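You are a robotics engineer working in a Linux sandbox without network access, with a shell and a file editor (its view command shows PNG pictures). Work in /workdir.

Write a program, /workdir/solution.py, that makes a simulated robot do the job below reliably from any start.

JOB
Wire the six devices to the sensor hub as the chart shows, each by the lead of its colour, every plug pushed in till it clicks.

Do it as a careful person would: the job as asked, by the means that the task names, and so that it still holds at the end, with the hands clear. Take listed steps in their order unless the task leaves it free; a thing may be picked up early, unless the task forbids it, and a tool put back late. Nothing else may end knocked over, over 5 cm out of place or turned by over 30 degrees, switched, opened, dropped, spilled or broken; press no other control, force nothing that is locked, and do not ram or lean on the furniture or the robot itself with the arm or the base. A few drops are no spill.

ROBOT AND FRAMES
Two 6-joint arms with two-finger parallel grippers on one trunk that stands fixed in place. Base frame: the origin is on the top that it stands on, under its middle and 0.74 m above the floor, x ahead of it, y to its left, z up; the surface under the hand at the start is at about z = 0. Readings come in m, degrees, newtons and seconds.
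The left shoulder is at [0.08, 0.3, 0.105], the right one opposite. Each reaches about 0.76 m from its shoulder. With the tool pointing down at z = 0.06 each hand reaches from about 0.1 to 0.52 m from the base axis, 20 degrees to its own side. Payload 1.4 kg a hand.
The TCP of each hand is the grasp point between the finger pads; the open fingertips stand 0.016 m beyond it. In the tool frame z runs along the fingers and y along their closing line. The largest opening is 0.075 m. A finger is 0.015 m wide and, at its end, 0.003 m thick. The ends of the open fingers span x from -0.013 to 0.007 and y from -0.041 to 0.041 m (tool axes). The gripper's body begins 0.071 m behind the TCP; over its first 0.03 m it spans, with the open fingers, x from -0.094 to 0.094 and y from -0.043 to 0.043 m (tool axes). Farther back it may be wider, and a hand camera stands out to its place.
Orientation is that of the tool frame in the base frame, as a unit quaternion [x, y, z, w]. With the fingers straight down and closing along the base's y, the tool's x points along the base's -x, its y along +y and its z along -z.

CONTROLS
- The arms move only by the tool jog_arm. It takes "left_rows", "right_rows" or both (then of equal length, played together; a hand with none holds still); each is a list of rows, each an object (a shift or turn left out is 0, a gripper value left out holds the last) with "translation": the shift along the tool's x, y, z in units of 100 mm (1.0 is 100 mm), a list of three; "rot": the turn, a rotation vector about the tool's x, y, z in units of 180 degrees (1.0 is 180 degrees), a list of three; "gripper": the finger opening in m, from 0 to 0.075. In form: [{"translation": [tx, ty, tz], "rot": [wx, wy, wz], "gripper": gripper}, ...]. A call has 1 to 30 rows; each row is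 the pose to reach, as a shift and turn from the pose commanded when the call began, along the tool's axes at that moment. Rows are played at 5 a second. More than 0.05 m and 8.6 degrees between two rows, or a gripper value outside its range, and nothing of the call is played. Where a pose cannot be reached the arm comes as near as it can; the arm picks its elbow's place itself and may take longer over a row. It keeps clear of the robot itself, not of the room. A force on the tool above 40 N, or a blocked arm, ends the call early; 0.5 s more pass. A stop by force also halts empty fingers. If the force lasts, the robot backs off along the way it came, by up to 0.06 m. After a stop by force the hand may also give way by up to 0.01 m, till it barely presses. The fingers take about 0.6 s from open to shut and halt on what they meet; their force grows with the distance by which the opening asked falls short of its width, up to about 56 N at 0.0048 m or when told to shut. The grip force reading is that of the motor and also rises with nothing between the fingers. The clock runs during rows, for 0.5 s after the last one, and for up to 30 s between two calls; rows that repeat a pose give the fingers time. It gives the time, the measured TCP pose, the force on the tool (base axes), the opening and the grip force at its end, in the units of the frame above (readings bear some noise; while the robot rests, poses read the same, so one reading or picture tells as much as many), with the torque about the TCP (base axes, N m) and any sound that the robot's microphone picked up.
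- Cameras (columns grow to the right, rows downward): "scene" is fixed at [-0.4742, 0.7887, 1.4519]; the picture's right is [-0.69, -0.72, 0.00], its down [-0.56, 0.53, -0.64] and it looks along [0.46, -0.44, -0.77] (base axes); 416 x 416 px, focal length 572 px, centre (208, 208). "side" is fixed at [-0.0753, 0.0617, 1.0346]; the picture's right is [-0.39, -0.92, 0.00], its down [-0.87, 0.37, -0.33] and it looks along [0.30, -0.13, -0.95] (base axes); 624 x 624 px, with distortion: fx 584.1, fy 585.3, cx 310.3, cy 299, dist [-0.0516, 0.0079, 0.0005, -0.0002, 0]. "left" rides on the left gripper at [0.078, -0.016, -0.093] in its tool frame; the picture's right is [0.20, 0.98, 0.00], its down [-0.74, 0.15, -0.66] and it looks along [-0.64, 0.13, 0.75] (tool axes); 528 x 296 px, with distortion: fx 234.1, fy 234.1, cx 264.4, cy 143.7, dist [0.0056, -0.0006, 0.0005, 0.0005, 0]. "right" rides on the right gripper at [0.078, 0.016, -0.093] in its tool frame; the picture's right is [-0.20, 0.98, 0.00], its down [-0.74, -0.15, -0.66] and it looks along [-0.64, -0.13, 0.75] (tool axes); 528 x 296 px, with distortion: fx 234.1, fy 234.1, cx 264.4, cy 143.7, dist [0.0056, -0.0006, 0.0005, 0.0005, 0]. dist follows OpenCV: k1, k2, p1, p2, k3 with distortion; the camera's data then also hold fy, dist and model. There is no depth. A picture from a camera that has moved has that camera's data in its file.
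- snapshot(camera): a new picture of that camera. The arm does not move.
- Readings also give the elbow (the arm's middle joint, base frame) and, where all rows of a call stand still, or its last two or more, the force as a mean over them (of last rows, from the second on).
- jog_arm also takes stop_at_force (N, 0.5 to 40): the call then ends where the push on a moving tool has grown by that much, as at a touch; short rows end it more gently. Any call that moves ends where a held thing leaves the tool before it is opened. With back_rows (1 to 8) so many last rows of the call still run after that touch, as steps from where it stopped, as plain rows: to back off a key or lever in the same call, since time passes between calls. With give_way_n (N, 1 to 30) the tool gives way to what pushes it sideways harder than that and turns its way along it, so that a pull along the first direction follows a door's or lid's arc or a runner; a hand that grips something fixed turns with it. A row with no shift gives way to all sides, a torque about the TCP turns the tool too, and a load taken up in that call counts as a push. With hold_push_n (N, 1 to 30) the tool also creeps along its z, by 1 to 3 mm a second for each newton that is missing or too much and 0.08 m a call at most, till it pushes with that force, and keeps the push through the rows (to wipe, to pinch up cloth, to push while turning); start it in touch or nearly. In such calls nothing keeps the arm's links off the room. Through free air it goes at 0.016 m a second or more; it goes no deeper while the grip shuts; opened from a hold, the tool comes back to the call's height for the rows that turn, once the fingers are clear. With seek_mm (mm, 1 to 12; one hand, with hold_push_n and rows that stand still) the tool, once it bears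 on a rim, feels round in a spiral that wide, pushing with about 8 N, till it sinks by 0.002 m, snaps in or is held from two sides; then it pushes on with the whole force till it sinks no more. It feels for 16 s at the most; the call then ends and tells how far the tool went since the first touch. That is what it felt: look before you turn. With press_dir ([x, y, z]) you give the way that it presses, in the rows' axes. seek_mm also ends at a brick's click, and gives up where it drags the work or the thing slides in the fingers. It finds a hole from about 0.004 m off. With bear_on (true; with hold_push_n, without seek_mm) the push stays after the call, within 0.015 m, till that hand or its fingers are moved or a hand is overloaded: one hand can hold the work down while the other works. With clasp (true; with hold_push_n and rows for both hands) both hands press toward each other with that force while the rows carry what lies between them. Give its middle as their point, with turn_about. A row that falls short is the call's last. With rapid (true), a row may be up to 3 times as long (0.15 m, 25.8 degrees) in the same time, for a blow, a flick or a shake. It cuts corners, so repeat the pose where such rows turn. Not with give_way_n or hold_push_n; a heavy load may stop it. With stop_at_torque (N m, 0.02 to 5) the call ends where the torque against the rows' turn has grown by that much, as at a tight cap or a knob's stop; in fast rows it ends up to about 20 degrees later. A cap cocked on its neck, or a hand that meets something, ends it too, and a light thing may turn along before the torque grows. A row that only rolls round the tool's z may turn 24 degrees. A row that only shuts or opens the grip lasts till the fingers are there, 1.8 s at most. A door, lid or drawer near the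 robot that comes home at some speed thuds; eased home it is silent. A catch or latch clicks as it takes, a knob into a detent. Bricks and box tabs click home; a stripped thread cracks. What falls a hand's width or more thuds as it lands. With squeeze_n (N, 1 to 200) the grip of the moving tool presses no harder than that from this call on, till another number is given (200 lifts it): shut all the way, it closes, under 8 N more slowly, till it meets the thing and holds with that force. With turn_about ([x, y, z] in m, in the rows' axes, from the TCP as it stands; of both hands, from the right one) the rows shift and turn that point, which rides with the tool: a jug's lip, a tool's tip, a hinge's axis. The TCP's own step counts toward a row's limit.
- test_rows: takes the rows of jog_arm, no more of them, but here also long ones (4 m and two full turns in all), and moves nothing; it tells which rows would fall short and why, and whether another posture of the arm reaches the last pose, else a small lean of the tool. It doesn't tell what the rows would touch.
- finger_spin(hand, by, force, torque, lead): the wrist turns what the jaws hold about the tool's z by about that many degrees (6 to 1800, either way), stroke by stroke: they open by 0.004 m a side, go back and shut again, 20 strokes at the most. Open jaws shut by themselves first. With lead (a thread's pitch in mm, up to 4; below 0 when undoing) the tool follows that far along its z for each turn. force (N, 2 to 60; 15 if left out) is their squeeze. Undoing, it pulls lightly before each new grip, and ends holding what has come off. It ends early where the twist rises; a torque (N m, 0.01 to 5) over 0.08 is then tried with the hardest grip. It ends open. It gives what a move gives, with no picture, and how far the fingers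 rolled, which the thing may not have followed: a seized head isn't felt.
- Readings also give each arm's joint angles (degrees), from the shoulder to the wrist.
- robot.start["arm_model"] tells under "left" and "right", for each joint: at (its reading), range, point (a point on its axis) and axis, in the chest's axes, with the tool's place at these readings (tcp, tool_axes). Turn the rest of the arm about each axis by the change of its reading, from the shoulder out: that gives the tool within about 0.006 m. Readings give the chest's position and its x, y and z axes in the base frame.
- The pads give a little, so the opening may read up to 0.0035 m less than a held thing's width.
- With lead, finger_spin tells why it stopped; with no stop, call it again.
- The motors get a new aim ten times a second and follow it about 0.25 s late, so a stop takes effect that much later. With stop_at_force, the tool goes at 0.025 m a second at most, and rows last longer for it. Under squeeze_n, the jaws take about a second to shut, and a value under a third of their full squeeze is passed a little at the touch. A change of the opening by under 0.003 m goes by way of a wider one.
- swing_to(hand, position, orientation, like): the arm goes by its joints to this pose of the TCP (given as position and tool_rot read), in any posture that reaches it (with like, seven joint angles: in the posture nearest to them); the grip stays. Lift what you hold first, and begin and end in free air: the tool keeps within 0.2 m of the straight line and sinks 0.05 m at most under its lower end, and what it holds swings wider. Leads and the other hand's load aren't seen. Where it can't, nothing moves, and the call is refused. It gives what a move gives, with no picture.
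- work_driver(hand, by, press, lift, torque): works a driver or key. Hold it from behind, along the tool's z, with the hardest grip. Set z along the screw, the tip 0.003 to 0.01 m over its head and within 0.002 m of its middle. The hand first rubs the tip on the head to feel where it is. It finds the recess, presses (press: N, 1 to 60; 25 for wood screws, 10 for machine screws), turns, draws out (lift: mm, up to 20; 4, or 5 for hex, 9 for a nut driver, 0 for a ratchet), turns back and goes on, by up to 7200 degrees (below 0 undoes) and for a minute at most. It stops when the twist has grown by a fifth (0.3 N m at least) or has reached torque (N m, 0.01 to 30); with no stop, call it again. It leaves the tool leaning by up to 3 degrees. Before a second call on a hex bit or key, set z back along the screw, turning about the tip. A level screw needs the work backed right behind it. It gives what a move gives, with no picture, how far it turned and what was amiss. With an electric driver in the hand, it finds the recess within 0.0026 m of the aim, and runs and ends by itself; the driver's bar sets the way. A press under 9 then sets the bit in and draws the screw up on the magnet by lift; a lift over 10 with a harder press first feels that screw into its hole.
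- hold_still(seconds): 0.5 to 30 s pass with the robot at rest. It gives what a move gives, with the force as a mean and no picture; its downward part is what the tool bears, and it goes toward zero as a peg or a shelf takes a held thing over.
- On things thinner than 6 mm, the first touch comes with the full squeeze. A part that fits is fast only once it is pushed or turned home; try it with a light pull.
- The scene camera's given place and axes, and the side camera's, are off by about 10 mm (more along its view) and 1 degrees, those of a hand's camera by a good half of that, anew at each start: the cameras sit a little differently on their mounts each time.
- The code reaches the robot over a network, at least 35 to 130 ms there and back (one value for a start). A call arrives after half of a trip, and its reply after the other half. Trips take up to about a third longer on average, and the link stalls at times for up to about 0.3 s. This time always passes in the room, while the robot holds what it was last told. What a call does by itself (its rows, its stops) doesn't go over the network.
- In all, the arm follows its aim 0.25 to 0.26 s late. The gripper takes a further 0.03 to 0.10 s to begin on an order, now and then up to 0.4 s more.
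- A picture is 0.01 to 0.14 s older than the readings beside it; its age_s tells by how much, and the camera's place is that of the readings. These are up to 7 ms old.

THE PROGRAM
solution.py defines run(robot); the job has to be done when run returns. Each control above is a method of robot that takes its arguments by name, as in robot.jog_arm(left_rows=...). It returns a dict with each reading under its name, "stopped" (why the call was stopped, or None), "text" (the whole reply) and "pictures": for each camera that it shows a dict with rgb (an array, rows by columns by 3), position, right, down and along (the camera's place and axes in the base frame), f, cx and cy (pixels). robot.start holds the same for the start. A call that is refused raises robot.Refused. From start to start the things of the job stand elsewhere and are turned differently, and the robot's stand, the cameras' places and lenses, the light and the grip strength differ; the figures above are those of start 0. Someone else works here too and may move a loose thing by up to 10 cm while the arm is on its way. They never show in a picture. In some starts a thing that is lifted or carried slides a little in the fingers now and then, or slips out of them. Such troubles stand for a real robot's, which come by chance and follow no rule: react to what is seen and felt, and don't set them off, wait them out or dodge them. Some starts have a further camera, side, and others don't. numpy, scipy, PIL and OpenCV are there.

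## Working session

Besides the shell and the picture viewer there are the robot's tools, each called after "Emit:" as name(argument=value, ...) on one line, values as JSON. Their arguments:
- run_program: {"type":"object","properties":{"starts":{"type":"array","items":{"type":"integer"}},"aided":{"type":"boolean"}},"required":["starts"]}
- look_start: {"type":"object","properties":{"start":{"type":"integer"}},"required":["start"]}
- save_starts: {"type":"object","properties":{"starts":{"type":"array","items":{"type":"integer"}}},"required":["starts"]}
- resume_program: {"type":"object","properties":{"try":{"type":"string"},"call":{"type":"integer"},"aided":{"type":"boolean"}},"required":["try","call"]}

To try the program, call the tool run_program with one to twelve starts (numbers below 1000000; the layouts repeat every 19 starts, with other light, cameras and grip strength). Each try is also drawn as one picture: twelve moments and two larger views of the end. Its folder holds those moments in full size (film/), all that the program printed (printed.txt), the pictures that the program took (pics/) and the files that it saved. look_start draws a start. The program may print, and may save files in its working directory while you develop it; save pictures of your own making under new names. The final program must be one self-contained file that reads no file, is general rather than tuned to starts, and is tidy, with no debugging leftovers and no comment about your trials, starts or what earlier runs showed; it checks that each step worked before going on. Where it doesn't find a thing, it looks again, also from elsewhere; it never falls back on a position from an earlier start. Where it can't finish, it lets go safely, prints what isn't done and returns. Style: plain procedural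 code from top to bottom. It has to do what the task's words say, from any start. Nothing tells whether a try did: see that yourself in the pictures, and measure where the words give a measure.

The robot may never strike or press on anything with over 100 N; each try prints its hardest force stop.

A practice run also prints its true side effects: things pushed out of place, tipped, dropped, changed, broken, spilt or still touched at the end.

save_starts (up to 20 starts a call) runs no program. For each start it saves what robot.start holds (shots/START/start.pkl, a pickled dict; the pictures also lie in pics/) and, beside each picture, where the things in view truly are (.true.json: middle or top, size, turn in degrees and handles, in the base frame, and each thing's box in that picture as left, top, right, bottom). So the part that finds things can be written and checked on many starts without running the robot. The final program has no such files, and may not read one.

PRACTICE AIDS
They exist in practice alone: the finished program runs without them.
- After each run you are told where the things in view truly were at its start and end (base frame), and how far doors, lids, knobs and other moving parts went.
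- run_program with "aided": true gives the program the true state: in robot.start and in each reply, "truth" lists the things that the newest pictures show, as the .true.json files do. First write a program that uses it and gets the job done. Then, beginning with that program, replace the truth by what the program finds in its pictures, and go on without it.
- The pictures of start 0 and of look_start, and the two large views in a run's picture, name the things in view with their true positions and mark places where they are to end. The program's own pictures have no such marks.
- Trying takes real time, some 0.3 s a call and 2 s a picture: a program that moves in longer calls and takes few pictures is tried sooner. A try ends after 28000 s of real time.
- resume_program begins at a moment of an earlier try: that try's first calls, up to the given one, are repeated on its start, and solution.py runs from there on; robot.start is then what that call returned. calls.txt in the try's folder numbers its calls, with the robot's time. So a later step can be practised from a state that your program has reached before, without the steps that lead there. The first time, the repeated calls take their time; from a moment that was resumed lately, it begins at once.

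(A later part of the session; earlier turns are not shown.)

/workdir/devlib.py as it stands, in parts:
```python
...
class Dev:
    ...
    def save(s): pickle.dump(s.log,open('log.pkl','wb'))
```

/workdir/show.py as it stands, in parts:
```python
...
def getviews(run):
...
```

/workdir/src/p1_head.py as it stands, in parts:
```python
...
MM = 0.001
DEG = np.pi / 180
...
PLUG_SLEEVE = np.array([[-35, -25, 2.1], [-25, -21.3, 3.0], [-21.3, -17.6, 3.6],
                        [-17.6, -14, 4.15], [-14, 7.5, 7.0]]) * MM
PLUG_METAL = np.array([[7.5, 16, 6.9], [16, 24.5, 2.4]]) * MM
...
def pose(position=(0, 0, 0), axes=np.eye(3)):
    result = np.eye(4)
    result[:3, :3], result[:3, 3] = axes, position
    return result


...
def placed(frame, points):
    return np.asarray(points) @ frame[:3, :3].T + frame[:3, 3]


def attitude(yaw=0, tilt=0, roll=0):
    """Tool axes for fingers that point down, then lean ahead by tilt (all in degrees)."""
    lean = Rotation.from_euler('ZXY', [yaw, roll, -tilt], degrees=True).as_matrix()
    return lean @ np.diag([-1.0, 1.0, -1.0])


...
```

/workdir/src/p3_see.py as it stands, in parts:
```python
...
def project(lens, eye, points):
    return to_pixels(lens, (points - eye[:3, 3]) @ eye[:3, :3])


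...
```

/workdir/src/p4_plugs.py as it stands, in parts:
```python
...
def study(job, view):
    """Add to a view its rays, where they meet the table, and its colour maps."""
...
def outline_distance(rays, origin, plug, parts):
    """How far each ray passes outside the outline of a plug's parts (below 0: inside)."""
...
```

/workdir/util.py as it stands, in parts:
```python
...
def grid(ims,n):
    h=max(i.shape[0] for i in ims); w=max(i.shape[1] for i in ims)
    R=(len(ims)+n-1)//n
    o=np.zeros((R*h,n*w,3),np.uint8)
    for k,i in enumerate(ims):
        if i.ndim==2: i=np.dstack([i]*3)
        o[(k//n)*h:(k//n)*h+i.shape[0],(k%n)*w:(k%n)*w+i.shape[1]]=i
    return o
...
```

```bash
cd /workdir && cat src/p6_job.py src/p5_chart.py; cat dev_tail.py build.py show.py
```

```text
# ---------------------------------------------------------------- looking round

def take_turn(job, arm):
    """Get the other arm out of this one's way."""
    if job['working'] not in (None, arm['name']):
        park(job, job['arms'][job['working']])
    job['working'] = arm['name']


def note_plugs(job, view, colours):
    """Remember where loose plugs of these colours were seen."""
    for colour in colours:
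        plugs = [plug[:3, 3] for plug, _ in find_plugs(view, colour)[:2]]
        if plugs and len(plugs) >= len(job['whereabouts'].get(colour, ())):
            job['whereabouts'][colour] = plugs


def survey(job, arm):
    """Find the rail, calibrate the arm and its camera on it, and note where the leads lie."""
    take_turn(job, arm)
    side, views = arm['side'], []
    for x, y, z in ((0.28, 0.10, 0.16), (0.26, 0.02, 0.13), (0.25, 0.18, 0.2), (0.32, 0.06, 0.14)):
        if move(job, arm, [pose([x, side * y, z], attitude(tilt=35))], pace=0.04):
            views.append(look(job, arm))
            if sight_sockets(job, views[-1], afresh=True):
                break
    else:
        return False
    for back, aside, z, yaw, tilt, roll in ((0.10, 0.0, 0.075, 0, 39, -20), (0.15, 0.14, 0.075, 30, 39, 0),
                                            (0.10, 0.22, 0.075, 0, 39, 0), (0.14, 0.34, 0.075, -25, 39, 0),
                                            (0.15, 0.35, 0.14, 0, 5, 0), (0.15, 0.11, 0.14, 0, 5, 0)):
        place = [job['rail'][0] - back, job['rail'][1] + side * aside, z]
        if travel(job, arm, pose(place, attitude(side * yaw, tilt, side * roll)), pace=0.04):
            views.append(look(job, arm))
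            sight_sockets(job, views[-1])
    if not find_fingertips(arm, views):
        return False
    calibrate(job)
    for view in views[-2:]:
        note_plugs(job, study(job, view), COLOURS)
    return True


def search(job, arm, colour):
    """Look down on a lead, first where it was last seen: (view, its loose plugs), or None."""
    face = job['rail'][0]
    spots = [np.mean(job['whereabouts'][colour], 0)[:2]] if colour in job['whereabouts'] else []
    sweep = [np.array([face - back, y]) for back in (0.07, 0.17, 0.27) for y in np.arange(-0.4, 0.41, 0.16)]
    start = spots[0] if spots else np.array([face - 0.1, arm['side'] * 0.2])
    for x, y in spots + sorted(sweep, key=lambda spot: np.linalg.norm((spot - start) * (1.5, 1))):
        goal = pose([min(x - 0.045, face - 0.085), y, 0.135], attitude(tilt=5))
        able = [other for other in (arm, *job['arms'].values()) if strain(other, goal) < 0.95]
        if not able:
            continue
        take_turn(job, able[0])
        able[0]['opening'] = WIDE
        if travel(job, able[0], goal, pace=0.04):
            view = look(job, able[0])
            sight_sockets(job, view)
            plugs = find_plugs(study(job, view), colour)
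            dbg('search', colour=colour, plugs=plugs)
            if plugs:
                return view, [plug for plug, _ in plugs]
    return None


# ---------------------------------------------------------------- picking up

def clearance(job, tool, gap):
    """How far the hand at this pose stays from the hub and the devices."""
    corners = np.vstack([finger_corners(gap, side).reshape(-1, 3) for side in (1, -1)] + [GRIPPER_BODY])
    x, y, z = (placed(tool, corners) - [*job['rail'][:2], 0]).T
    top = np.where(np.abs(y) < 0.14, HUB_TOP, DEVICE_TOP)
    return np.maximum(-x, z - top).min()


def gripping_pose(plug, tilt):
    """Where the tool holds a lying plug from behind, with its fingertips on the table."""
    axes = attitude(yaw_of(plug) / DEG, tilt)
    spot = placed(plug, [-GRIP_BACK, 0, 0])
    return pose([*spot[:2], max(PLUG_RADIUS, spot[2] - 2 * MM) - 0.5 * MM] - axes @ PAD, axes)


def held_pose(job, arm, colour, held, spread):
    """Look at the plug in the hand: (the view, the plug's pose in tool axes or None)."""
    view = study(job, look(job, arm))
    tool = view['eye'] @ np.linalg.inv(arm['mount'])
    plug, miss = fit_plug([view], colour, tool @ held, spread)
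    dbg('held', colour=colour, plug=plug, miss=miss, held=np.linalg.inv(tool) @ plug, guess=held)
    return view, np.linalg.inv(tool) @ plug if miss < 0.4 else None


def holding(arm):
    return 0.011 < arm['gap'] < 0.0145


def pick_up(job, arm, colour, plug, overview):
    """Grip a lying plug and lift it. Gives its pose in tool axes, or None with the hand empty."""
    take_turn(job, arm)
    arm['opening'] = NARROW
    if not travel(job, arm, pose([0, 0, 0.035]) @ gripping_pose(plug, GRIP_TILT)):
        return None
    view = study(job, look(job, arm))
    near, miss = fit_plug([view], colour, plug, LYING_SPREAD / (3, 3, 1, 3, 1))
    dbg('hover', colour=colour, plug=near, miss=miss, guess=plug)
    if miss > 0.6 or not same_plug(plug, near):
        return None
    plug, miss = fit_plug([overview, view], colour, plug, LYING_SPREAD * (1, 1, 2, 1, 2))
    dbg('joint', colour=colour, plug=plug, miss=miss)
    goal = gripping_pose(plug, GRIP_TILT)
    held = None
    if move(job, arm, [pose([0, 0, 0.018]) @ goal, goal], pace=0.008, rest=1, touching=True):
        set_fingers(job, arm, 0)
        if holding(arm):
            lying = np.linalg.inv(hand_pose(arm)) @ plug
            guess = pose(lying[:3, 3] * (1, 0, 1), goal[:3, :3].T @ level((0, 0, 0), yaw_of(plug))[:3, :3])
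            held = held_pose(job, arm, colour, guess, HELD_SPREAD)[1]
    dbg('grip', gap=arm['gap'], ok=held is not None)
    if held is None:
        set_fingers(job, arm, NARROW)
    move(job, arm, [pose([0, 0, 0.05]) @ goal], pace=0.02, rest=0)
    return held


def put_down(job, arm, held):
    """Lay the plug in the hand on the table before the rail."""
    x, y = hand_pose(arm)[:2, 3]
    goal = level([min(x, job['rail'][0] - 0.09), y, PLUG_RADIUS + 2 * MM], 0) @ np.linalg.inv(held)
    if travel(job, arm, pose([0, 0, 0.03]) @ goal, rest=0):
        move(job, arm, [goal], pace=0.01, rest=1, touching=True)
    set_fingers(job, arm, NARROW)
    move(job, arm, [pose([0, 0, 0.05]) @ hand_pose(arm)], pace=0.02, rest=0)


# ---------------------------------------------------------------- plugging in

def plugging_pose(job, socket, held, roll, depth, shift=(0, 0)):
    """Where the tool holds the pin's end that deep in a socket."""
    frame = socket_frame(job, socket) @ pose([depth - PIN_END, *shift], turned([roll * DEG, 0, 0]))
    return frame @ np.linalg.inv(held)


def best_roll(job, arm, socket, held):
    """The roll about the plug's axis that suits the arm best at a socket, and what it costs."""
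    costs = {roll: strain(arm, plugging_pose(job, socket, held, roll, PIN_DEPTH + 0.02)) + abs(roll) / 150
             for roll in range(-30, 31, 10)}
    roll = min(costs, key=costs.get)
    return roll, costs[roll]


def present(job, arm, colour, socket, held):
    """Hold the plug over the table beside its socket and look at both. Gives the plug's pose in the hand."""
    x, y, _ = socket_points(job['rail'])[socket]
    aside = np.copysign(0.05, hand_pose(arm)[1, 3] - y)
    goals = [pose([x - 0.09, y + aside, 0.065], attitude(0, 15, -arm['side'] * roll)) for roll in (0, 15, 30)]
    goal = next((goal for goal in goals if strain(arm, goal) < 0.7), goals[-1])
    if not travel(job, arm, goal) or not holding(arm):
        return held
    view, seen = held_pose(job, arm, colour, held, HELD_SPREAD * (1.5, 1, 1, 1, 2))
    sight_sockets(job, view)
    return held if seen is None else seen


def push_home(job, arm, socket, held, shift):
    """Line the plug up and push till it clicks. If it doesn't, draw back."""
    roll = best_roll(job, arm, socket, held)[0]
    before, close, entered = (plugging_pose(job, socket, held, roll, depth * MM, shift) for depth in (-16, -6, 4))
    if not (travel(job, arm, before, rest=0) and settle(job, arm, close) and holding(arm)):
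        return False
    dbg('lined', socket=socket, tip=placed(hand_pose(arm) @ held, [PIN_END, 0, 0]), target=socket_points(job['rail'])[socket], plug=hand_pose(arm) @ held, roll=roll)
    job['heard'], pin, inward = '', placed(held, [PIN_END, 0, 0]), socket_frame(job, socket)[:3, 0]
    if move(job, arm, [entered], pace=0.004, rest=0, touching=True):
        for force in (7, 15, 19, 23):
            ok = lean_on(job, arm, pin, inward * force)
            dbg('push', force=force, tip=placed(hand_pose(arm), pin) - socket_points(job['rail'])[socket], heard=job['heard'])
            if not ok or 'snap' in job['heard']:
                break
    clicked = 'snap' in job['heard']
    eased = solve(arm, pose(-2.5 * MM * inward) @ hand_pose(arm), arm['now'])
    arm['aim'] = arm['now'] if eased is None else eased
    lean_on(job, arm, pin, np.zeros(3))
    if not clicked:
        move(job, arm, [before], pace=0.008, rest=0, touching=True)
    return clicked and 'pop' not in job['heard']


def plug_in(job, arm, colour, socket, held):
    """Seat the plug in the hand in a socket and let go of it. Else the hand ends empty too."""
    for shift in np.array([(0, 0), (0, 0), (0, 3.5), (0, -3.5), (3.5, 0), (-3.5, 0)]) * MM:
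        if not shift.any():
            held = present(job, arm, colour, socket, held)
        if not holding(arm):
            break
        if push_home(job, arm, socket, held, shift):
            set_fingers(job, arm, 0.022)
            move(job, arm, [hand_pose(arm) @ pose([0, 0, -0.04])], pace=0.012, rest=0)
            return True
    if arm['gap'] > 0.002:
        put_down(job, arm, held)
    return False


def connect(job, colour, sockets):
    """Put one loose plug of a lead into one of the lead's empty sockets. False if it isn't found."""
    points = socket_points(job['rail'])
    arm = job['arms']['left' if points[sockets[1], 1] > job['rail'][1] else 'right']
    found = search(job, arm, colour)
    if found is None:
        return False
    view, plugs = found
    empty = sorted((socket for socket in sockets if socket not in job['filled']), key=lambda s: points[s, 1])
    plugs = sorted(plugs[:len(empty)], key=lambda plug: plug[1, 3])
    if len(plugs) == 2:
        spreading = [(plugs[0][1, 3] - points[empty[0], 1], 0), (points[empty[1], 1] - plugs[1][1, 3], 1)]
        k = min(spreading, key=lambda option: option[0] if option[0] > -0.02 else 1 - option[0])[1]
        plug, socket, twin = plugs[k], empty[k], plugs[1 - k][:3, 3]
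    else:
        plug, twin = plugs[0], plugs[0][:3, 3]
        socket = min(empty, key=lambda s: abs(points[s, 1] - plug[1, 3]))
    dbg('choice', colour=colour, socket=socket, plug=plug)
    job['whereabouts'][colour] = [plug[:3, 3]]
    held = pick_up(job, arm, colour, plug, view)
    if held is not None:
        job['whereabouts'][colour] = [(2 * twin + points[socket] - [0.06, 0, 0]) / 3]
        if plug_in(job, arm, colour, socket, held):
            job['filled'][socket] = colour
            dbg('filled', colour=colour, socket=socket)
    return True


# ---------------------------------------------------------------- the job

def run(robot):
    job = {'robot': robot, 'arms': {name: make_arm(robot.start, name) for name in ('left', 'right')},
           'rail': np.r_[0.45, 0, SOCKET_HEIGHT, np.zeros(2 + len(SOCKET_PLACES))],
           'sightings': [], 'filled': {}, 'whereabouts': {}, 'heard': '', 'working': None}
    dbg('job', job=job)
    for arm in job['arms'].values():
        move(job, arm, [pose([0.28, arm['side'] * 0.34, 0.18], attitude(tilt=8))], pace=0.04, rest=0)
    for arm in reversed(job['arms'].values()):
        if not (survey(job, arm) or survey(job, arm)):
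            print('Not done: the sockets were not found, so nothing is wired.')
            return
    wiring = read_chart(job)
    for colour in ('yellow', 'grey', 'orange', 'purple', 'blue', 'green'):
        sockets = wiring[colour]
        for _ in range(6):
            if all(socket in job['filled'] for socket in sockets) or not connect(job, colour, sockets):
                break
    for arm in job['arms'].values():
        park(job, arm)
    for colour, sockets in wiring.items():
        if not all(socket in job['filled'] for socket in sockets):
            print(f'Not done: the {colour} lead is not plugged in at both ends.')
# ---------------------------------------------------------------- the chart

def read_chart(job):
    return {'yellow': (3, 1), 'grey': (4, 0), 'blue': (5, 9), 'orange': (6, 2), 'purple': (7, 11), 'green': (8, 10)}




import pickle as _pickle, traceback as _tb, time as _time
_LOG = []
_STATE = {'clock': 0, 'truth': None, 'calls': 0}


def dbg(tag, **data):
    import copy
    if tag == 'job':
        _STATE['job'] = data['job']; return
    if tag == 'look':
        v = data.pop('view')
        data.update(arm=v['arm']['name'], png=cv2.imencode('.png', v['rgb'])[1].tobytes(), tool=v['tool'], twists=v['twists'], gap=v['gap'])
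    _LOG.append((tag, _STATE['clock'], _STATE['calls'], copy.deepcopy(data), _STATE['truth']))
    if _STATE['clock'] > _LIMIT and not _STATE.get('over'):
        _STATE['over'] = True
        raise TimeoutError('dev limit')


class _Proxy:
    def __init__(s, robot):
        s.robot = robot; s.start = robot.start; s.Refused = robot.Refused

    def __getattr__(s, name):
        def call(**k):
            r = getattr(s.robot, name)(**k)
            _STATE['calls'] += 1
            _STATE['clock'] = r.get('clock', _STATE['clock']); _STATE['truth'] = r.get('truth')
            extra = {a: b for a, b in r.items() if a not in s.start and 'joints allow' not in a and 'mean' not in a and a not in ('taken', 'truth')}
            if name != 'snapshot':
                _LOG.append(('reply', _STATE['clock'], _STATE['calls'], dict(extra=extra, stopped=r.get('stopped'), **{a: r.get(a) for a in ('left_ft_force', 'right_ft_force', 'left_finger_gap', 'right_finger_gap', 'left_grasp_force', 'right_grasp_force')}), None))
            return r
        return call


_run = run


def run(robot):
    try:
        _run(_Proxy(robot))
    except Exception:
        print(_tb.format_exc()[-900:])
    job = _STATE.get('job', {})
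    print('filled', len(job.get('filled', {})), 'clock', _STATE['clock'])
    _pickle.dump((_LOG, robot.start, {k: v for k, v in job.items() if k not in ('robot', 'sightings')}), open('log.pkl', 'wb'))
"""build.py [final | LIMIT]: join src/p*.py into solution.py"""
import glob,sys,re
src=''.join(open(f).read() for f in sorted(glob.glob('/workdir/src/p*.py')))
if sys.argv[1:]==['final']:
    src=''.join(l for l in src.splitlines(True) if not l.lstrip().startswith('dbg('))
else:
    src+=open('/workdir/dev_tail.py').read()+'\n_LIMIT = %s\n'%(sys.argv[1] if sys.argv[1:] else 1500)
compile(src,'solution.py','exec'); open('/workdir/solution.py','w').write(src); print(len(src.splitlines()),'lines')
"""show.py RUN [from to]: digest of a dev log"""
from lib import *
def loadrun(run):
    d=glob.glob(f'/workdir/runs/{run}*')[0]; return pickle.load(open(d+'/log.pkl','rb'))
def P(T): return '%.0f,%.0f,%.1f y%.0f p%.0f'%(*(T[:3,3]*1e3),yaw_of(T)/DEG,np.arcsin(T[2,0])/DEG)
def tr(truth,col,T):
    ts=[t for t in truth or [] if t['name']==col+' plug']
    if not ts: return ''
    t=min(ts,key=lambda t:np.linalg.norm(t['centre']-T[:3,3])); return ' err %s y%.0f tilt%s'%(((T[:3,3]-t['centre'])*1e3).round(1),(yaw_of(T)/DEG-t['yaw'])%180-90,t['tilt'])
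def digest(run,t0=0,t1=1e9,skip=('move','reply','look','sockets')):
    L,st,job=loadrun(run); col=''; n=-1
    for tag,t,c,d,truth in L:
        if tag=='look': n+=1
        col=d.get('colour',col)
        if not t0<=t<=t1: continue
        if tag=='reply' and (d['stopped'] or set(d['extra'])-{'heard'} or d['extra'].get('heard','snap')!='snap'): print('%.0f'%t,c,'REPLY',d['stopped'],d['extra'])
        if tag in skip: continue
        h='%.0f c%d v%d %s'%(t,c,n,tag)
        if tag=='move': print(h,d['arm'][0],(d['goal'][:3,3]*1e3).round(),'off',(d['off'][:3]*1e3).round(1),(d['off'][3:]/DEG).round(1),'rest',d['rest'],'T' if d['touching'] else '')
        elif tag=='sockets': print(h,{int(k):tuple((v[1:]*1e3).round(1).tolist()) for k,v in d['offsets'].items()},(d['rail'][:2]*1e3).round(1))
        elif tag=='search': print(h,col,[P(p)+' m%.2f'%m+tr(truth,col,p) for p,m in d['plugs']])
        elif tag in('hover','joint'): print(h,P(d['plug']),'m%.2f'%d['miss'],tr(truth,col,d['plug']))
        elif tag=='held': print(h,(d['held'][:3,3]*1e3).round(1),'p%.1f'%(np.arctan2(d['held'][2,0],-d['held'][0,0])/DEG),'y%.1f'%(d['held'][1,0]/DEG),'m%.2f'%d['miss'],tr(truth,col,d['plug']))
        elif tag=='lined': print(h,d['socket'],((d['tip']-d['target'])*1e3).round(1),'roll',d['roll'],tr(truth,col,d['plug']))
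        elif tag=='push': print(h,d['force'],(d['tip']*1e3).round(1),d['heard'].strip())
        elif tag=='choice': print(h,col,d['socket'],P(d['plug']))
        elif tag=='tips': print(h,d['arm'],(d['shift']*1e3).round(1),d['miss'].round(1))
        elif tag=='no path': print(h,(d['goal'][:3,3]*1e3).round())
        else: print(h,{k:(v.round(3).tolist() if isinstance(v,np.ndarray) else v) for k,v in d.items()})
def getviews(run):
    L,st,job=loadrun(run); V=[]
    for tag,t,c,d,truth in L:
        if tag=='look':
            arm=dict(job['arms'][d['arm']],errors=d['errors'],mount=d['mount'])
            V.append(dict(arm=arm,rgb=cv2.imdecode(np.frombuffer(d['png'],np.uint8),1),tool=d['tool'],twists=d['twists'],gap=d['gap'],rail=d['rail'],truth=truth,t=t,fits=[]))
        elif V and tag in('hover','held'): V[-1]['fits'].append((tag,d))
        elif V and tag=='search': V[-1]['fits']+=[(tag,dict(plug=p,miss=m,colour=d['colour'])) for p,m in d['plugs']]
    return V,job
def draw(v,k='',f=1.0,crop=None):
    im=v['rgb'].copy(); im=up(im,f) if f!=1 else im
    for tag,d in v['fits']:
        e=(project(v['arm']['lens'],eye_of(v),placed(d['plug'],[[-0.014,0,0],[0.025,0,0]]))+0.5)*f-0.5
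        cv2.arrowedLine(im,tuple(e[0].round().astype(int)),tuple(e[1].round().astype(int)),(255,0,0),1)
    if crop: im=im[int(crop[1]*f):int(crop[3]*f),int(crop[0]*f):int(crop[2]*f)]
    im=np.ascontiguousarray(im[::-1,::-1]); cv2.putText(im,str(k),(3,14),0,0.5,(0,255,255),1); return im
if __name__=='__main__':
    a=sys.argv
    if len(a)>2 and a[2]=='v':
        V,job=getviews(a[1]); save('t',grid([draw(V[int(k)],k) for k in a[3:]],2 if len(a)<9 else 3))
    elif len(a)>4: digest(a[1],float(a[2]),float(a[3]),skip=a[4].split(','))
    else: digest(a[1],*map(float,a[2:4]))
```

```bash
cd /workdir && cat src/p3_see.py src/p4_plugs.py; cat lib.py
```

```text
# ---------------------------------------------------------------- pictures

def picture_pose(picture):
    axes = np.array([picture['right'], picture['down'], picture['along']]).T
    return pose(picture['position'], Rotation.from_matrix(axes).as_matrix())


def make_lens(picture):
    height, width = picture['rgb'].shape[:2]
    matrix = np.array([[picture['f'], 0, picture['cx']],
                       [0, picture.get('fy', picture['f']), picture['cy']], [0, 0, 1]], float)
    distortion = np.array(picture.get('dist', np.zeros(5)), float)
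    pixels = np.mgrid[:height, :width][::-1].reshape(2, -1).T.astype(float)
    flat = cv2.undistortPoints(pixels[:, None], matrix, distortion)[:, 0]
    rays = np.c_[flat, np.ones(len(flat))]
    rays /= np.linalg.norm(rays, axis=1, keepdims=True)
    return {'matrix': matrix, 'distortion': distortion, 'rays': rays.reshape(height, width, 3)}


def to_pixels(lens, local):
    """Pixels of points given in the camera's axes."""
    depth = np.maximum(local[..., 2], MM)
    x, y = local[..., 0] / depth, local[..., 1] / depth
    k1, k2, p1, p2, k3 = lens['distortion']
    r2 = np.minimum(x * x + y * y, 4)
    gain = 1 + r2 * (k1 + r2 * (k2 + r2 * k3))
    bent = np.stack([x * gain + 2 * p1 * x * y + p2 * (r2 + 2 * x * x),
                     y * gain + p1 * (r2 + 2 * y * y) + 2 * p2 * x * y], -1)
    return bent * np.diag(lens['matrix'])[:2] + lens['matrix'][:2, 2]


def project(lens, eye, points):
    return to_pixels(lens, (points - eye[:3, 3]) @ eye[:3, :3])


def sample(image, pixels):
    pixels = np.clip(pixels, -1000, 2000).astype(np.float32)
    return cv2.remap(image, pixels, None, cv2.INTER_CUBIC)


def eye_of(view):
    """Where the camera stood for a view, by the present knowledge of its arm."""
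    return nudged(view['tool'], view['twists'] @ view['arm']['errors']) @ view['arm']['mount']


def hand_mask(arm, gap):
    """The pixels that the hand's own fingers and body cover."""
    mask = np.zeros(arm['lens']['rays'].shape[:2], np.uint8)
    solids = [GRIPPER_BODY, GRIPPER_BODY + [0, 0, 11 * MM]]
    for side in (1, -1):
        corners = finger_corners(gap, side)
        solids += [corners[i:i + 2].reshape(-1, 3) for i in range(len(corners) - 1)]
    for solid in solids:
        pixels = np.clip(project(arm['lens'], arm['mount'], solid), -2000, 2000)
        cv2.fillConvexPoly(mask, cv2.convexHull(np.rint(pixels).astype(np.int32)), 1)
    return ndimage.binary_dilation(mask)


def look(job, arm):
    picture = job['robot'].snapshot(camera=arm['name'])['pictures'][arm['name']]
    tool = picture_pose(picture) @ arm['unmount']
    view = {'arm': arm, 'rgb': picture['rgb'], 'tool': tool, 'gap': arm['gap'],
            'twists': error_twists(tool, chain(arm, arm['now'])[1])}
    dbg('look', view=view, now=arm['now'], errors=arm['errors'], mount=arm['mount'], rail=job['rail'])
    return view


def find_fingertips(arm, views):
    """Correct the camera's place on the hand by the tips of the open fingers.

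    The fingers are what stays dark in all views.
    """
    lights = [view['rgb'].mean(2, dtype=np.float32) for view in views]
    bright = np.max([np.minimum(light / np.percentile(light, 80), 1) for light in lights], 0)
    tips = (FINGERTIP + [0, views[0]['gap'] / 2, 0]) * [[1, 1, 1], [1, -1, 1]]
    steps, found = np.arange(-18, 18, 0.25), []
    for tip in tips:
        end, root = project(arm['lens'], arm['mount'], np.array([tip, tip - [0, 0, 10 * MM]]))
        ahead = (end - root) / np.linalg.norm(end - root)
        grid = end + steps[:, None, None] * ahead * 1.5 + steps[None, :, None] * [ahead[1], -ahead[0]]
        patch = sample(bright.astype(np.float32), grid)
        labels = ndimage.label(patch < np.mean(np.percentile(patch, [3, 90])))[0]
        finger = grid[labels == np.bincount(labels[0], minlength=2)[1:].argmax() + 1]
        if len(finger) == 0:
            return False
        found.append(finger[finger @ ahead > (finger @ ahead).max() - 3].mean(0))
    fit = least_squares(lambda shift: (project(arm['lens'], pose(shift) @ arm['mount'], tips) - found).ravel(),
                        np.zeros(3), x_scale=MM)
    dbg('tips', arm=arm['name'], shift=fit.x, miss=fit.fun)
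    if np.abs(fit.fun).max() > 2.5 or np.linalg.norm(fit.x) > 0.025:
        return False
    arm['mount'] = pose(fit.x) @ arm['mount']
    return True


# ---------------------------------------------------------------- sockets

def socket_points(rail):
    """The sockets of a rail given by x, y, z, yaw, stretch and each socket's own shift."""
    along = SOCKET_PLACES * (1 + rail[4]) + rail[5:]
    return rail[:3] + np.outer(along, [-np.sin(rail[3]), np.cos(rail[3]), 0])


def socket_frame(job, socket):
    return level(socket_points(job['rail'])[socket], job['rail'][3])


def ring_likeness(image, step):
    """Normalised correlation with a socket's white ring and dark hole."""
    size = round(10.5 * MM / step)
    radius = np.hypot(*np.mgrid[-size:size + 1, -size:size + 1]) * step / MM
    ring = np.clip((radius - 3.2) / 1.2 + 0.5, 0, 1) * np.clip((8.4 - radius) / 1.2 + 0.5, 0, 1)
    disc = (radius < 9.6).astype(np.float32)
    ring = (ring - ring[disc > 0].mean()) * disc
    total = cv2.filter2D(image, -1, disc)
    spread = np.maximum(cv2.filter2D(image * image, -1, disc) - total * total / disc.sum(), 0)
    return cv2.filter2D(image, -1, ring / np.linalg.norm(ring)) / np.sqrt(spread + 25 * disc.sum())


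def find_rings(view, face):
    """Empty sockets in a view, as points on the upright plane x = face and as pixels."""
    arm, eye, step = view['arm'], eye_of(view), 0.75 * MM
    y, z = np.meshgrid(eye[1, 3] - np.arange(-0.4, 0.4, step), np.arange(0.11, -0.04, -step))
    plane = np.dstack([np.full_like(y, face), y, z])
    pixels = project(arm['lens'], eye, plane)
    image = sample(view['rgb'].mean(2, dtype=np.float32), pixels)
    free = sample(1 - hand_mask(arm, view['gap']).astype(np.float32), pixels) > 0.5
    free = ndimage.minimum_filter(free, 21, mode='constant')
    free &= face - eye[0, 3] > 0.5 * np.linalg.norm(plane - eye[:3, 3], axis=2)
    score = np.max([ring_likeness(image, step * scale) for scale in (0.85, 0.93, 1, 1.08, 1.17)], 0)
    points = []
    for i, j in zip(*np.nonzero(free & (score > 0.77) & (score == ndimage.maximum_filter(score, 21)))):
        down, right = ((a - c) / (2 * (a - 2 * b + c) - 1e-9)
                       for a, b, c in (score[i - 1:i + 2, j], score[i, j - 1:j + 2]))
        points.append(plane[i, j] - np.array([0, right, down]) * step)
    points = np.reshape(points, (-1, 3))
    return points, project(arm['lens'], eye, points)


def recognise_rail(view):
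    """Find the rail by the spacing of its rings alone: (pixels, sockets, middle), or None."""
    origin, best, best_score = eye_of(view)[:3, 3], None, 5.5
    for face in origin[0] + np.array([0.17, 0.21, 0.26, 0.32]):
        points, pixels = find_rings(view, face)
        rays = points - origin
        for yaw in np.arange(-8, 8.1, 1) * DEG if len(points) > 5 else ():
            normal, along = turned([0, 0, yaw]).T[:2]
            for distance in (face - origin[0]) * np.arange(0.8, 1.25, 0.01):
                hits = rays * (distance / (rays @ normal))[:, None]
                offsets = (hits @ along)[:, None] - SOCKET_PLACES
                misses = np.abs(offsets[None] - offsets.reshape(-1, 1, 1))
                scores = np.exp(-(misses.min(1) / (4 * MM)) ** 2).sum(1)
                k = scores.argmax()
                if scores[k] > best_score:
                    sockets = np.nonzero(misses[k].min(0) < 5 * MM)[0]
                    middle = origin + normal * distance + along * offsets.ravel()[k]
                    best, best_score = (pixels[misses[k].argmin(0)[sockets]], sockets, middle), scores[k]
    return best


def calibrate(job):
    """Fit the rail's place and both arms' errors to all sockets sighted so far."""
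    arms, sightings, rail = list(job['arms'].values()), job['sightings'], job['rail']
    spread = np.r_[1, 1, 0.3 * MM, 3 * DEG, 0.005, np.full(len(SOCKET_PLACES), 1 * MM)]
    usual = np.r_[rail[:2], SOCKET_HEIGHT, np.zeros(len(rail) - 3)]
    groups = []
    for k, arm in enumerate(arms):
        own = [sighting for sighting in sightings if sighting['arm'] is arm]
        if own:
            groups.append((k, arm, {key: np.array([s[key] for s in own])
                                    for key in ('tool', 'twists', 'socket', 'pixel')}))

    def residuals(values):
        points = socket_points(usual + values[:len(rail)] * spread)
        errors, parts = values[len(rail):].reshape(2, -1), [values]
        for k, arm, seen in groups:
            twists = seen['twists'] @ errors[k]
            axes = Rotation.from_rotvec(twists[:, 3:]).as_matrix() @ seen['tool'][:, :3, :3]
            towards = points[seen['socket']] - seen['tool'][:, :3, 3] - twists[:, :3]
            pixels = project(arm['lens'], arm['mount'], np.einsum('ni,nij->nj', towards, axes))
            misses = (pixels - seen['pixel']) / 0.5
            parts.append((misses / (1 + (misses ** 2).sum(1, keepdims=True) / 4) ** 0.25).ravel())
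            parts.append(twists[:, :3].ravel() / (2.5 * MM * len(twists) ** 0.5))
        return np.concatenate(parts)

    first = np.r_[(rail - usual) / spread, arms[0]['errors'], arms[1]['errors']]
    values = least_squares(residuals, first, method='lm', x_scale='jac', xtol=1e-4, ftol=1e-4).x
    job['rail'] = usual + values[:len(rail)] * spread
    arms[0]['errors'], arms[1]['errors'] = values[len(rail):].reshape(2, -1)


def sight_sockets(job, view, afresh=False):
    """Add the empty sockets in a view to the calibration.

    Gives, for each, how far it is seen from its calibrated place.
    """
    if afresh:
        match = recognise_rail(view)
        if match is None:
            return {}
        pixels, sockets, middle = match
        if not job['sightings']:
            job['rail'][:2] = middle[:2]
    else:
        points, pixels = find_rings(view, job['rail'][0])
        distances = np.linalg.norm(points[:, None] - socket_points(job['rail']), axis=2)
        rings, sockets = np.nonzero(distances < 0.014)
        pixels = pixels[rings]
    seen = {socket: pixel for socket, pixel in zip(sockets, pixels) if socket not in job['filled']}
    for socket, pixel in seen.items():
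        job['sightings'].append({'arm': view['arm'], 'tool': view['tool'], 'twists': view['twists'],
                                 'socket': socket, 'pixel': pixel})
    if seen:
        calibrate(job)
    eye, offsets = eye_of(view), {}
    for socket, pixel in seen.items():
        point = socket_points(job['rail'])[socket]
        ray = eye[:3, :3] @ sample(view['arm']['lens']['rays'], pixel.reshape(1, 1, 2))[0, 0]
        offsets[socket] = eye[:3, 3] + ray * (point[0] - eye[0, 3]) / ray[0] - point
    dbg('sockets', offsets=offsets, rail=job['rail'])
    return offsets


# ---------------------------------------------------------------- plugs

def colour_maps(rgb, plain):
    """How much each pixel looks like each lead. plain marks what is mostly white ground."""
    image = cv2.GaussianBlur(rgb.astype(np.float32), (0, 0), 0.5) + 2
    light = image.mean(2)
    plain = plain & (np.ptp(image, axis=2) < 0.3 * image.max(2))
    white = np.percentile(light[plain], 70)
    lit = plain & (light > 0.6 * white)
    if (lit & (image.max(2) < 252)).sum() > 500:
        lit &= image.max(2) < 252
    image /= np.median((image / light[..., None])[lit], axis=0)
    hue, saturation, value = cv2.split(cv2.cvtColor(image / white, cv2.COLOR_RGB2HSV))
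    maps = {}
    for colour, (own_hue, own_saturation) in HUES.items():
        off = np.abs((hue - own_hue + 180) % 360 - 180)
        maps[colour] = (np.clip((14 - off) / 4, 0, 1) * np.clip((value - 0.1) / 0.06, 0, 1)
                        * np.clip((saturation / own_saturation - 0.1) / 0.8, 0, 1))
    vivid = ndimage.binary_dilation((saturation > 0.27) & (value > 0.12), iterations=2)
    soft = cv2.GaussianBlur(image, (0, 0), 0.7) + 6
    blueness = np.log(2 * soft[..., 2] / (soft[..., 0] + soft[..., 1]))
    ground = (plain & ~vivid & (value > 0.45) & (np.abs(blueness) < 0.05)).astype(np.float32)
    blueness -= cv2.GaussianBlur(blueness * ground, (0, 0), 18) / (cv2.GaussianBlur(ground, (0, 0), 18) + 0.01)
    blueness *= ~vivid * np.clip((value - 0.2) / 0.08, 0, 1)
    fullest = np.clip(ndimage.maximum_filter(cv2.GaussianBlur(blueness, (0, 0), 2), 13), 0.05, 0.12)
    maps['grey'] = np.clip((blueness / fullest - 0.2) / 0.6, 0, 1)
    return maps, vivid


def study(job, view):
    """Add to a view its rays, where they meet the table, and its colour maps."""
    eye = view['eye'] = eye_of(view)
    view['rays'] = view['arm']['lens']['rays'] @ eye[:3, :3].T
    view['range'] = (PLUG_RADIUS - eye[2, 3]) / np.minimum(view['rays'][..., 2], -0.001)
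    view['ground'] = eye[:3, 3] + view['rays'] * view['range'][..., None]
    view['hand'] = hand_mask(view['arm'], view['gap'])
    view['table'] = ((view['ground'][..., 0] < job['rail'][0] - 8 * MM) & (np.abs(view['ground'][..., 1]) < 0.57)
                     & (view['range'] < 0.42) & ~view['hand'])
    view['maps'], view['vivid'] = colour_maps(view['rgb'], view['table'] if view['table'].mean() > 0.05
                                              else ~view['hand'])
    return view


def outline_distance(rays, origin, plug, parts):
    """How far each ray passes outside the outline of a plug's parts (below 0: inside)."""
    axis, offset = plug[:3, 0], origin - plug[:3, 3]
    across = offset - (offset @ axis) * axis
    lean, dot = rays @ axis, rays @ across
    sin2 = np.maximum(1 - lean * lean, 1e-6)
    sin, cos = np.sqrt(sin2), np.maximum(np.abs(lean), 1e-3)
    square = np.maximum(across @ across - dot * dot / sin2, 1e-12)
    low, high, radius = parts.T[..., None]
    beyond = np.abs(offset @ axis - dot / sin2 * lean - (low + high) / 2) - (high - low) / 2
    rise = np.maximum(beyond, 0) * sin / cos
    radial = np.sqrt(square + rise * rise)
    sideways = (radial - radius) * radial / np.sqrt(square + (rise / cos) ** 2)
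    return np.maximum(sideways, beyond * sin - radius * cos).min(0)


def plug_patch(view, colour, plug, margin):
    """The pixels within margin of a plug's outline: what they show, and which may hide it."""
    origin = view['eye'][:3, 3]
    towards = plug[:3, 3] - origin
    distance = np.linalg.norm(towards)
    near = view['rays'] @ towards > distance * np.cos(0.045 / distance)
    near[near] = outline_distance(view['rays'][near], origin, plug, np.vstack([PLUG_SLEEVE, PLUG_METAL])) < margin
    seen, others = view['maps'][colour][near], view['vivid'][near]
    if colour != 'grey':
        others = np.max([view['maps'][other][near] for other in COLOURS if other != colour], 0) > 0.4
    ends = project(view['arm']['lens'], view['eye'], placed(plug, [[-0.022, 0, 0], [0.012, 0, 0]]))
    return {'rays': view['rays'][near], 'origin': origin, 'seen': seen, 'hidden': view['hand'][near] | others,
            'pixel': (towards @ view['eye'][:3, 2]) / view['arm']['lens']['matrix'][0, 0],
            'framed': bool((ends > 0).all() and (ends < near.shape[::-1]).all())}


def plug_misses(patch, plug, bloat=0.0):
    """The plug's coloured outline as it would look in a patch, and how the patch differs."""
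    outside = outline_distance(patch['rays'], patch['origin'], plug, PLUG_SLEEVE)
    if (plug[:3, 3] - patch['origin']) @ plug[:3, 0] < 0:
        outside = np.maximum(outside, -outline_distance(patch['rays'], patch['origin'], plug, PLUG_METAL))
    drawn = 1 / (1 + np.exp(np.clip((outside / patch['pixel'] - bloat) / 0.55, -30, 30)))
    return drawn, (drawn - patch['seen']) * ~patch['hidden']


def fit_plug(views, colour, guess, spread):
    """Fit a plug's pose to views: (pose, share of its outline that disagrees).

    spread is how far it may be from guess: along, aside, up, yaw and pitch.
    """
    def posed(values):
        along, aside, up, yaw, pitch = values[:5] * spread
        return guess @ pose([along, aside, up], turned([0, -pitch, yaw]))

    def residuals(values):
        misses = np.concatenate([plug_misses(patch, posed(values), 0.4 * values[5])[1] for patch in patches])
        return np.r_[misses / (1 + (misses / 0.5) ** 2) ** 0.25, 0.7 * values]

    values = np.zeros(6)
    for margin in (7 * MM, 4 * MM):
        patches = [plug_patch(view, colour, posed(values), margin) for view in views]
        values = least_squares(residuals, values, method='lm', x_scale='jac', max_nfev=15, xtol=1e-3, ftol=1e-3).x
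    patch = plug_patch(views[-1], colour, posed(values), 4 * MM)
    drawn, misses = plug_misses(patch, posed(values), 0.4 * values[5])
    shown = drawn[~patch['hidden']].sum()
    if not patch['framed'] or shown < max(20, 0.45 * drawn.sum()):
        return posed(values), np.inf
    return posed(values), (misses ** 2).sum() / shown


def same_plug(one, other):
    along, aside, _ = np.abs((other[:3, 3] - one[:3, 3]) @ one[:3, :3])
    return along < 0.036 and aside < 0.011


def find_plugs(view, colour):
    """The plugs of a colour that lie on the table in a view, best seen first, as (pose, miss)."""
    lens, shade = view['arm']['lens'], view['maps'][colour] * ~view['hand']
    depth = view['range'] * lens['rays'][..., 2]
    radius = ndimage.distance_transform_edt(cv2.GaussianBlur(shade, (0, 0), 1) > 0.5) * depth / lens['matrix'][0, 0]
    peaks = (radius > 3.6 * MM) & (radius < 16 * MM) & (radius == ndimage.maximum_filter(radius, 9)) & view['table']
    spots, found = [], []
    for spot in view['ground'][peaks][np.argsort(-radius[peaks])]:
        if len(spots) < 8 and all(np.linalg.norm(spot - other) > 0.009 for other in spots):
            spots.append(spot)
    for spot in spots:
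        patch = plug_patch(view, colour, level(spot, 0), 0.035)
        stride = 1 + len(patch['seen']) // 1500
        patch.update({key: patch[key][::stride] for key in ('rays', 'seen', 'hidden')}, pixel=2 * patch['pixel'])
        guesses = [[level(spot, yaw) @ pose([ahead, 0, 0]) for ahead in (0, 3 * MM, 7 * MM)]
                   for yaw in np.arange(0, 360, 12) * DEG]
        misses = np.array([[(plug_misses(patch, guess)[1] ** 2).sum() for guess in row] for row in guesses])
        best = misses.min(1)
        dips = [k for k in np.argsort(best) if best[k] <= min(best[k - 1], best[(k + 1) % len(best)])]
        found += [fit_plug([view], colour, guesses[k][misses[k].argmin()], LYING_SPREAD) for k in dips[:2]]
    plugs = []
    for plug, miss in sorted(found, key=lambda fit: fit[1]):
        if miss < 0.33 and not any(same_plug(other, plug) for other, _ in plugs):
            plugs.append((plug, miss))
    return plugs


import os; os.environ['OMP_NUM_THREADS']='1'; os.environ['OPENBLAS_NUM_THREADS']='1'
import glob,pickle,time,sys
DBG=[]
def dbg(tag,**k): DBG.append((tag,k))
exec(''.join(open(f).read() for f in sorted(glob.glob('/workdir/src/p*.py'))))
from util import save,grid,up,load
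np.set_printoptions(precision=2,suppress=True,linewidth=190)
```

```bash
cd /workdir && python3 - <<'E'
import re
s=open('show.py').read()
s=s.replace("""if tag=='reply' and (d['stopped'] or set(d['extra'])-{'heard'} or d['extra'].get('heard','snap')!='snap'): print('%.0f'%t,c,'REPLY',d['stopped'],d['extra'])""",
"""if tag=='reply':
            ex={k[:60]:str(v)[:60] for k,v in d['extra'].items() if not k.startswith('stop') and not (k=='heard' and v=='snap')}
            if d['stopped'] or ex: print('%.0f'%t,c,'REPLY',(d['stopped'] or '')[:85],ex or '',d['left_ft_force'] if d['stopped'] else '',d['right_ft_force'] if d['stopped'] else '')
        if tag=='stopped':
            if not d['why']: print('%.0f'%t,c,'OUT OF REACH',d['text'][-150:])
            continue""")
open('show.py','w').write(s)
E
python3 show.py 011 54 78 reply,look | cut -c1-220; python3 show.py 011 v 15 16 17 18
```

```text
54 c32 v13 move l [363.  43. 135.] off [-0.1  0.5  0.8] [ 0.1 -0.1  0.1] rest 3 
54 c33 v14 sockets {1: (-0.4, 0.3), 3: (-0.1, 0.2), 4: (-0.1, 0.1), 6: (0.1, -0.0), 7: (0.0, 0.0), 8: (-0.2, -0.1)} [466.2 -36.2]
54 c33 v14 search yellow ['407,75,8.0 y-2 p1 m0.04 err [-5.   2.4  1. ] y-1 tilt90', '408,11,7.7 y-1 p2 m0.04 err [-4.3  2.1  0.7] y-0 tilt90']
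54 c33 v14 choice yellow 1 407,75,8.0 y-2 p1
58 c34 v14 move l [396.  76.  50.] off [-0.3  0.  -1.2] [-0.1 -0.  -0. ] rest 3 
58 c35 v15 hover 407,74,8.1 y-3 p8 m0.14  err [-5.1  0.6  1.1] y-2 tilt90
58 c35 v15 joint 408,74,7.6 y-4 p16 m0.17  err [-4.4  1.1  0.6] y-3 tilt90
60 c36 v15 move l [397.  75.  15.] off [-0.9  1.7  2.6] [ 0.7  0.2 -0.3] rest 1 T
61 c38 v16 held [ 1.   0.6 14.3] p22.9 y-3.5 m0.25  err [-6.9  3.6 -0.7] y-5 tilt91
61 c38 v16 grip {'gap': 0.0124, 'ok': True}
63 c39 v16 move l [397.  75.  65.] off [ 3.3 -1.6  1. ] [-0.5 -0.3 -0.2] rest 0 
66 c40 v16 move l [378. 199.  65.] off [1.3 0.9 1.5] [-0.1 -0.   0. ] rest 3 
66 c41 v17 held [-0.6  2.2 16. ] p-0.3 y3.0 m0.31  err [-3.1  4.1  1.6] y0 tilt67
66 c41 v17 sockets {0: (-1.6, 0.1), 3: (-0.3, 0.4), 4: (-0.2, 0.4)} [466.1 -36.2]
68 42 REPLY stopped in row 6 (left hand): the force on the tool passed its limit at 40 N (the rea  [1.5, 0.0, 1.5] [0.1, -0.7, -0.5]
71 c43 v17 move l [378. 199.  65.] off [-0.5 -1.2 -1.7] [ 0.3 -0.1  0.4] rest 3 
71 c44 v18 held [ 1.3  2.5 15.5] p-14.2 y1.9 m0.30  err [-4.9  4.4  1.3] y-1 tilt67
71 c44 v18 sockets {0: (-0.5, 0.3), 3: (0.3, 0.2), 4: (0.4, 0.1)} [466.3 -36.3]
71 c44 v18 no path [432. 254.  49.]
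71 c44 v18 no path [432. 254.  53.]
71 c44 v18 no path [432. 254.  46.]
71 c44 v18 no path [432. 258.  49.]
71 c44 v18 no path [432. 251.  49.]
71 c44 v18 no path [381. 195.  54.]
74 c46 v18 move l [377. 198. 114.] off [ 3.3 -1.   0.1] [-0.2 -0.5  0.1] rest 0 
76 c47 v18 move l [363.  90. 135.] off [0.2 0.1 0.4] [-0.   0.1  0.1] rest 3 
76 c48 v19 sockets {1: (-0.3, -0.9), 2: (-0.3, -0.8), 3: (-0.8, -0.6), 5: (-0.7, -0.4), 6: (-0.5, -0.2), 7: (-0.7, -0.2), 8: (-0.6, -0.1)} [466.  -36.2]
76 c48 v19 search yellow ['432,91,7.8 y3 p2 m0.04 err [-5.9  0.8  0.8] y-1 tilt90', '388,209,7.5 y16 p2 m0.05 err [-3.2  1.8  0.5] y-2 tilt90']
76 c48 v19 choice yellow 3 432,91,7.8 y3 p2
```

View /workdir/v/t.png

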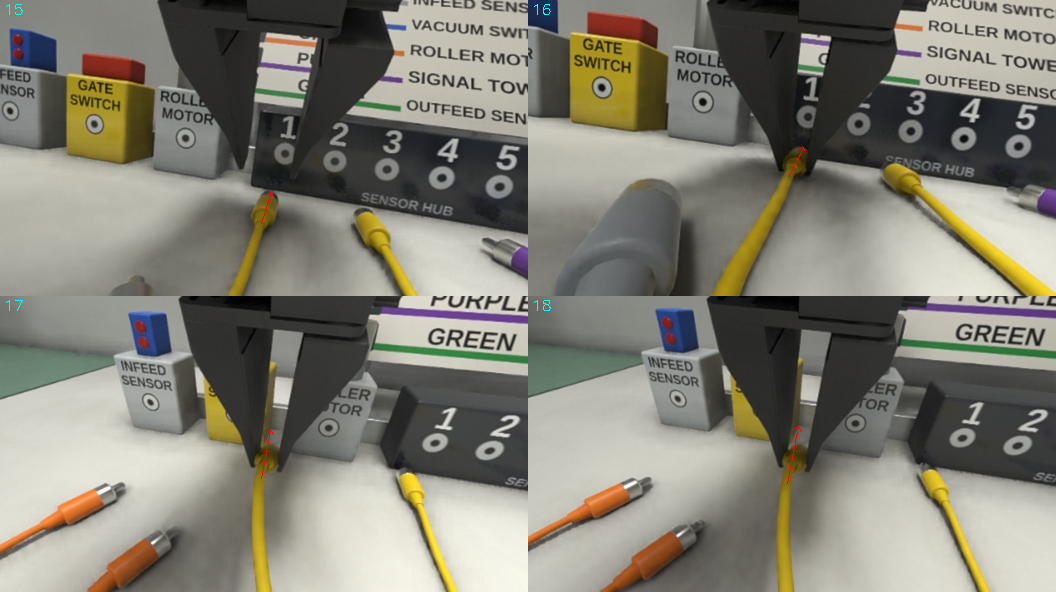

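```bash
cd /workdir && cat > t3.py <<'E'
from show import *
V,job=getviews('011')
ims=[]
for k,v in enumerate(V):
    for tag,d in v['fits']:
        if tag!='held': continue
        study(dict(rail=v['rail']),v)
        tool=v['eye']@np.linalg.inv(v['arm']['mount'])
        ts=[t for t in v['truth'] if t['name']=='yellow plug']
        t=min(ts,key=lambda t:np.linalg.norm(t['centre']-tool[:3,3]))
        c=np.array(t['centre'])+np.array([-4,1.3,0])*MM
        print(k,'truth in tool',(placed(np.linalg.inv(tool),c)*1e3).round(1),'guess',(d['guess'][:3,3]*1e3).round(1),'tool z',round(tool[2,3]*1e3,1),'tilt',round(np.arctan2(tool[0,2],-tool[2,2])/DEG,1),t['tilt'])
        H=pose(placed(np.linalg.inv(tool),c)*(1,0,1),attitude(0,39).T)
        p=tool@H
        im=up(v['rgb'],6); rays=cv2.resize(v['rays'].astype(np.float32),None,fx=6,fy=6,interpolation=cv2.INTER_LINEAR)
        px=project(v['arm']['lens'],v['eye'],p[:3,3]).astype(int)
        sl=np.s_[(px[1]-28)*6:(px[1]+24)*6,(px[0]-22)*6:(px[0]+22)*6]
        r=rays[sl].reshape(-1,3).astype(float); r/=np.linalg.norm(r,axis=1,keepdims=True)
        im=im[sl].copy()
        for parts,colr in((PLUG_SLEEVE,(255,0,0)),(PLUG_METAL,(0,255,255))):
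            o=outline_distance(r,v['eye'][:3,3],p,parts).reshape(im.shape[:2]); im[np.abs(o)<0.06*MM]=colr
        hm=up(v['hand'].astype(np.uint8),6)[sl]>0; im[hm^ndimage.binary_erosion(hm,border_value=1)]=(0,255,0)
        ims.append(np.ascontiguousarray(im[::-1,::-1]))
save('t',grid(ims[:8],4))
E
python3 t3.py
```

```text
16 truth in tool [-1.8 -1.5 15.7] guess [-0.2  0.  13.6] tool z 19.0 tilt 39.1 91
17 truth in tool [ 0.7 -0.5 17.3] guess [ 1.   0.6 14.3] tool z 67.0 tilt 15.0 67
18 truth in tool [ 0.7 -0.6 16.9] guess [-0.6  2.2 16. ] tool z 63.5 tilt 15.0 67
21 truth in tool [-4.5 -1.4 18. ] guess [-2.1  0.  13.3] tool z 18.1 tilt 39.3 91
22 truth in tool [-1.6 -0.9 19.5] guess [ 0.1  0.6 15.1] tool z 65.4 tilt 15.1 67
23 truth in tool [-2.7 -0.2 20.3] guess [-1.3  1.9 17.6] tool z 67.9 tilt 14.8 66
26 truth in tool [-7.6 -0.9 20.6] guess [-3.9  0.  12.1] tool z 19.2 tilt 39.0 91
27 truth in tool [-5.4 -1.3 21.2] guess [-1.1  0.6 15. ] tool z 65.0 tilt 15.4 67
28 truth in tool [-5.3 -0.4 22. ] guess [-1.9  1.8 18.1] tool z 70.7 tilt 15.8 68
31 truth in tool [-2.2 -1.2 16.5] guess [-1.6  0.  12. ] tool z 18.3 tilt 38.2 91
32 truth in tool [-0.1 -0.9 17.8] guess [ 3.1 -0.8 -1.5] tool z 66.2 tilt 15.3 67
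33 truth in tool [ 0.6 -0.9 17.6] guess [4.1 0.8 3.1] tool z 66.1 tilt 15.3 67
36 truth in tool [-6.1 -1.7 19.4] guess [-3.1  0.  11.9] tool z 19.1 tilt 38.6 90
```

View /workdir/v/t.png

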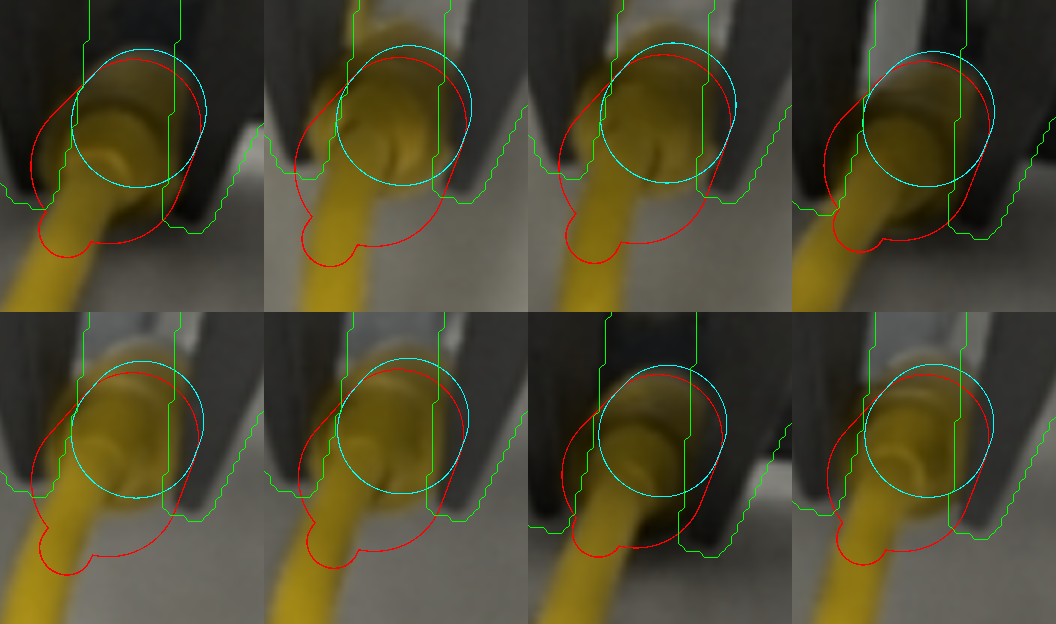

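```bash
cd /workdir && cat > t4.py <<'E'
from show import *
V,job=getviews('011')
ims=[]
for k in (16,17,21,22,26,27):
    v=V[k]; study(dict(rail=v['rail']),v)
    px=project(v['arm']['lens'],v['arm']['mount'],np.array([-2,0,16])*MM).astype(int)
    sl=np.s_[px[1]-30:px[1]+24,px[0]-22:px[0]+22]
    im=np.clip((v['rgb'][sl]/255.)**0.6*300,0,255).astype(np.uint8)
    ims.append(np.ascontiguousarray(cv2.resize(im,None,fx=4,fy=4,interpolation=cv2.INTER_CUBIC)[::-1,::-1]))
for k in (16,17,21,22,26,27):
    v=V[k]; m=np.dstack([v['maps']['yellow']*255]*2+[v['hand']*120]).astype(np.uint8)
    ims.append(np.ascontiguousarray(up(m[sl],4)[::-1,::-1]))
save('t',grid(ims,6))
print([ (t['name'],t.get('size')) for t in V[16]['truth']][:6])
E
python3 t4.py
```

```text
[('grey lead', None), ('grey plug', [0.014, 0.014, 0.05]), ('grey plug', [0.014, 0.014, 0.05]), ('yellow lead', None), ('yellow plug', [0.014, 0.014, 0.05]), ('yellow plug', [0.014, 0.014, 0.05])]
```

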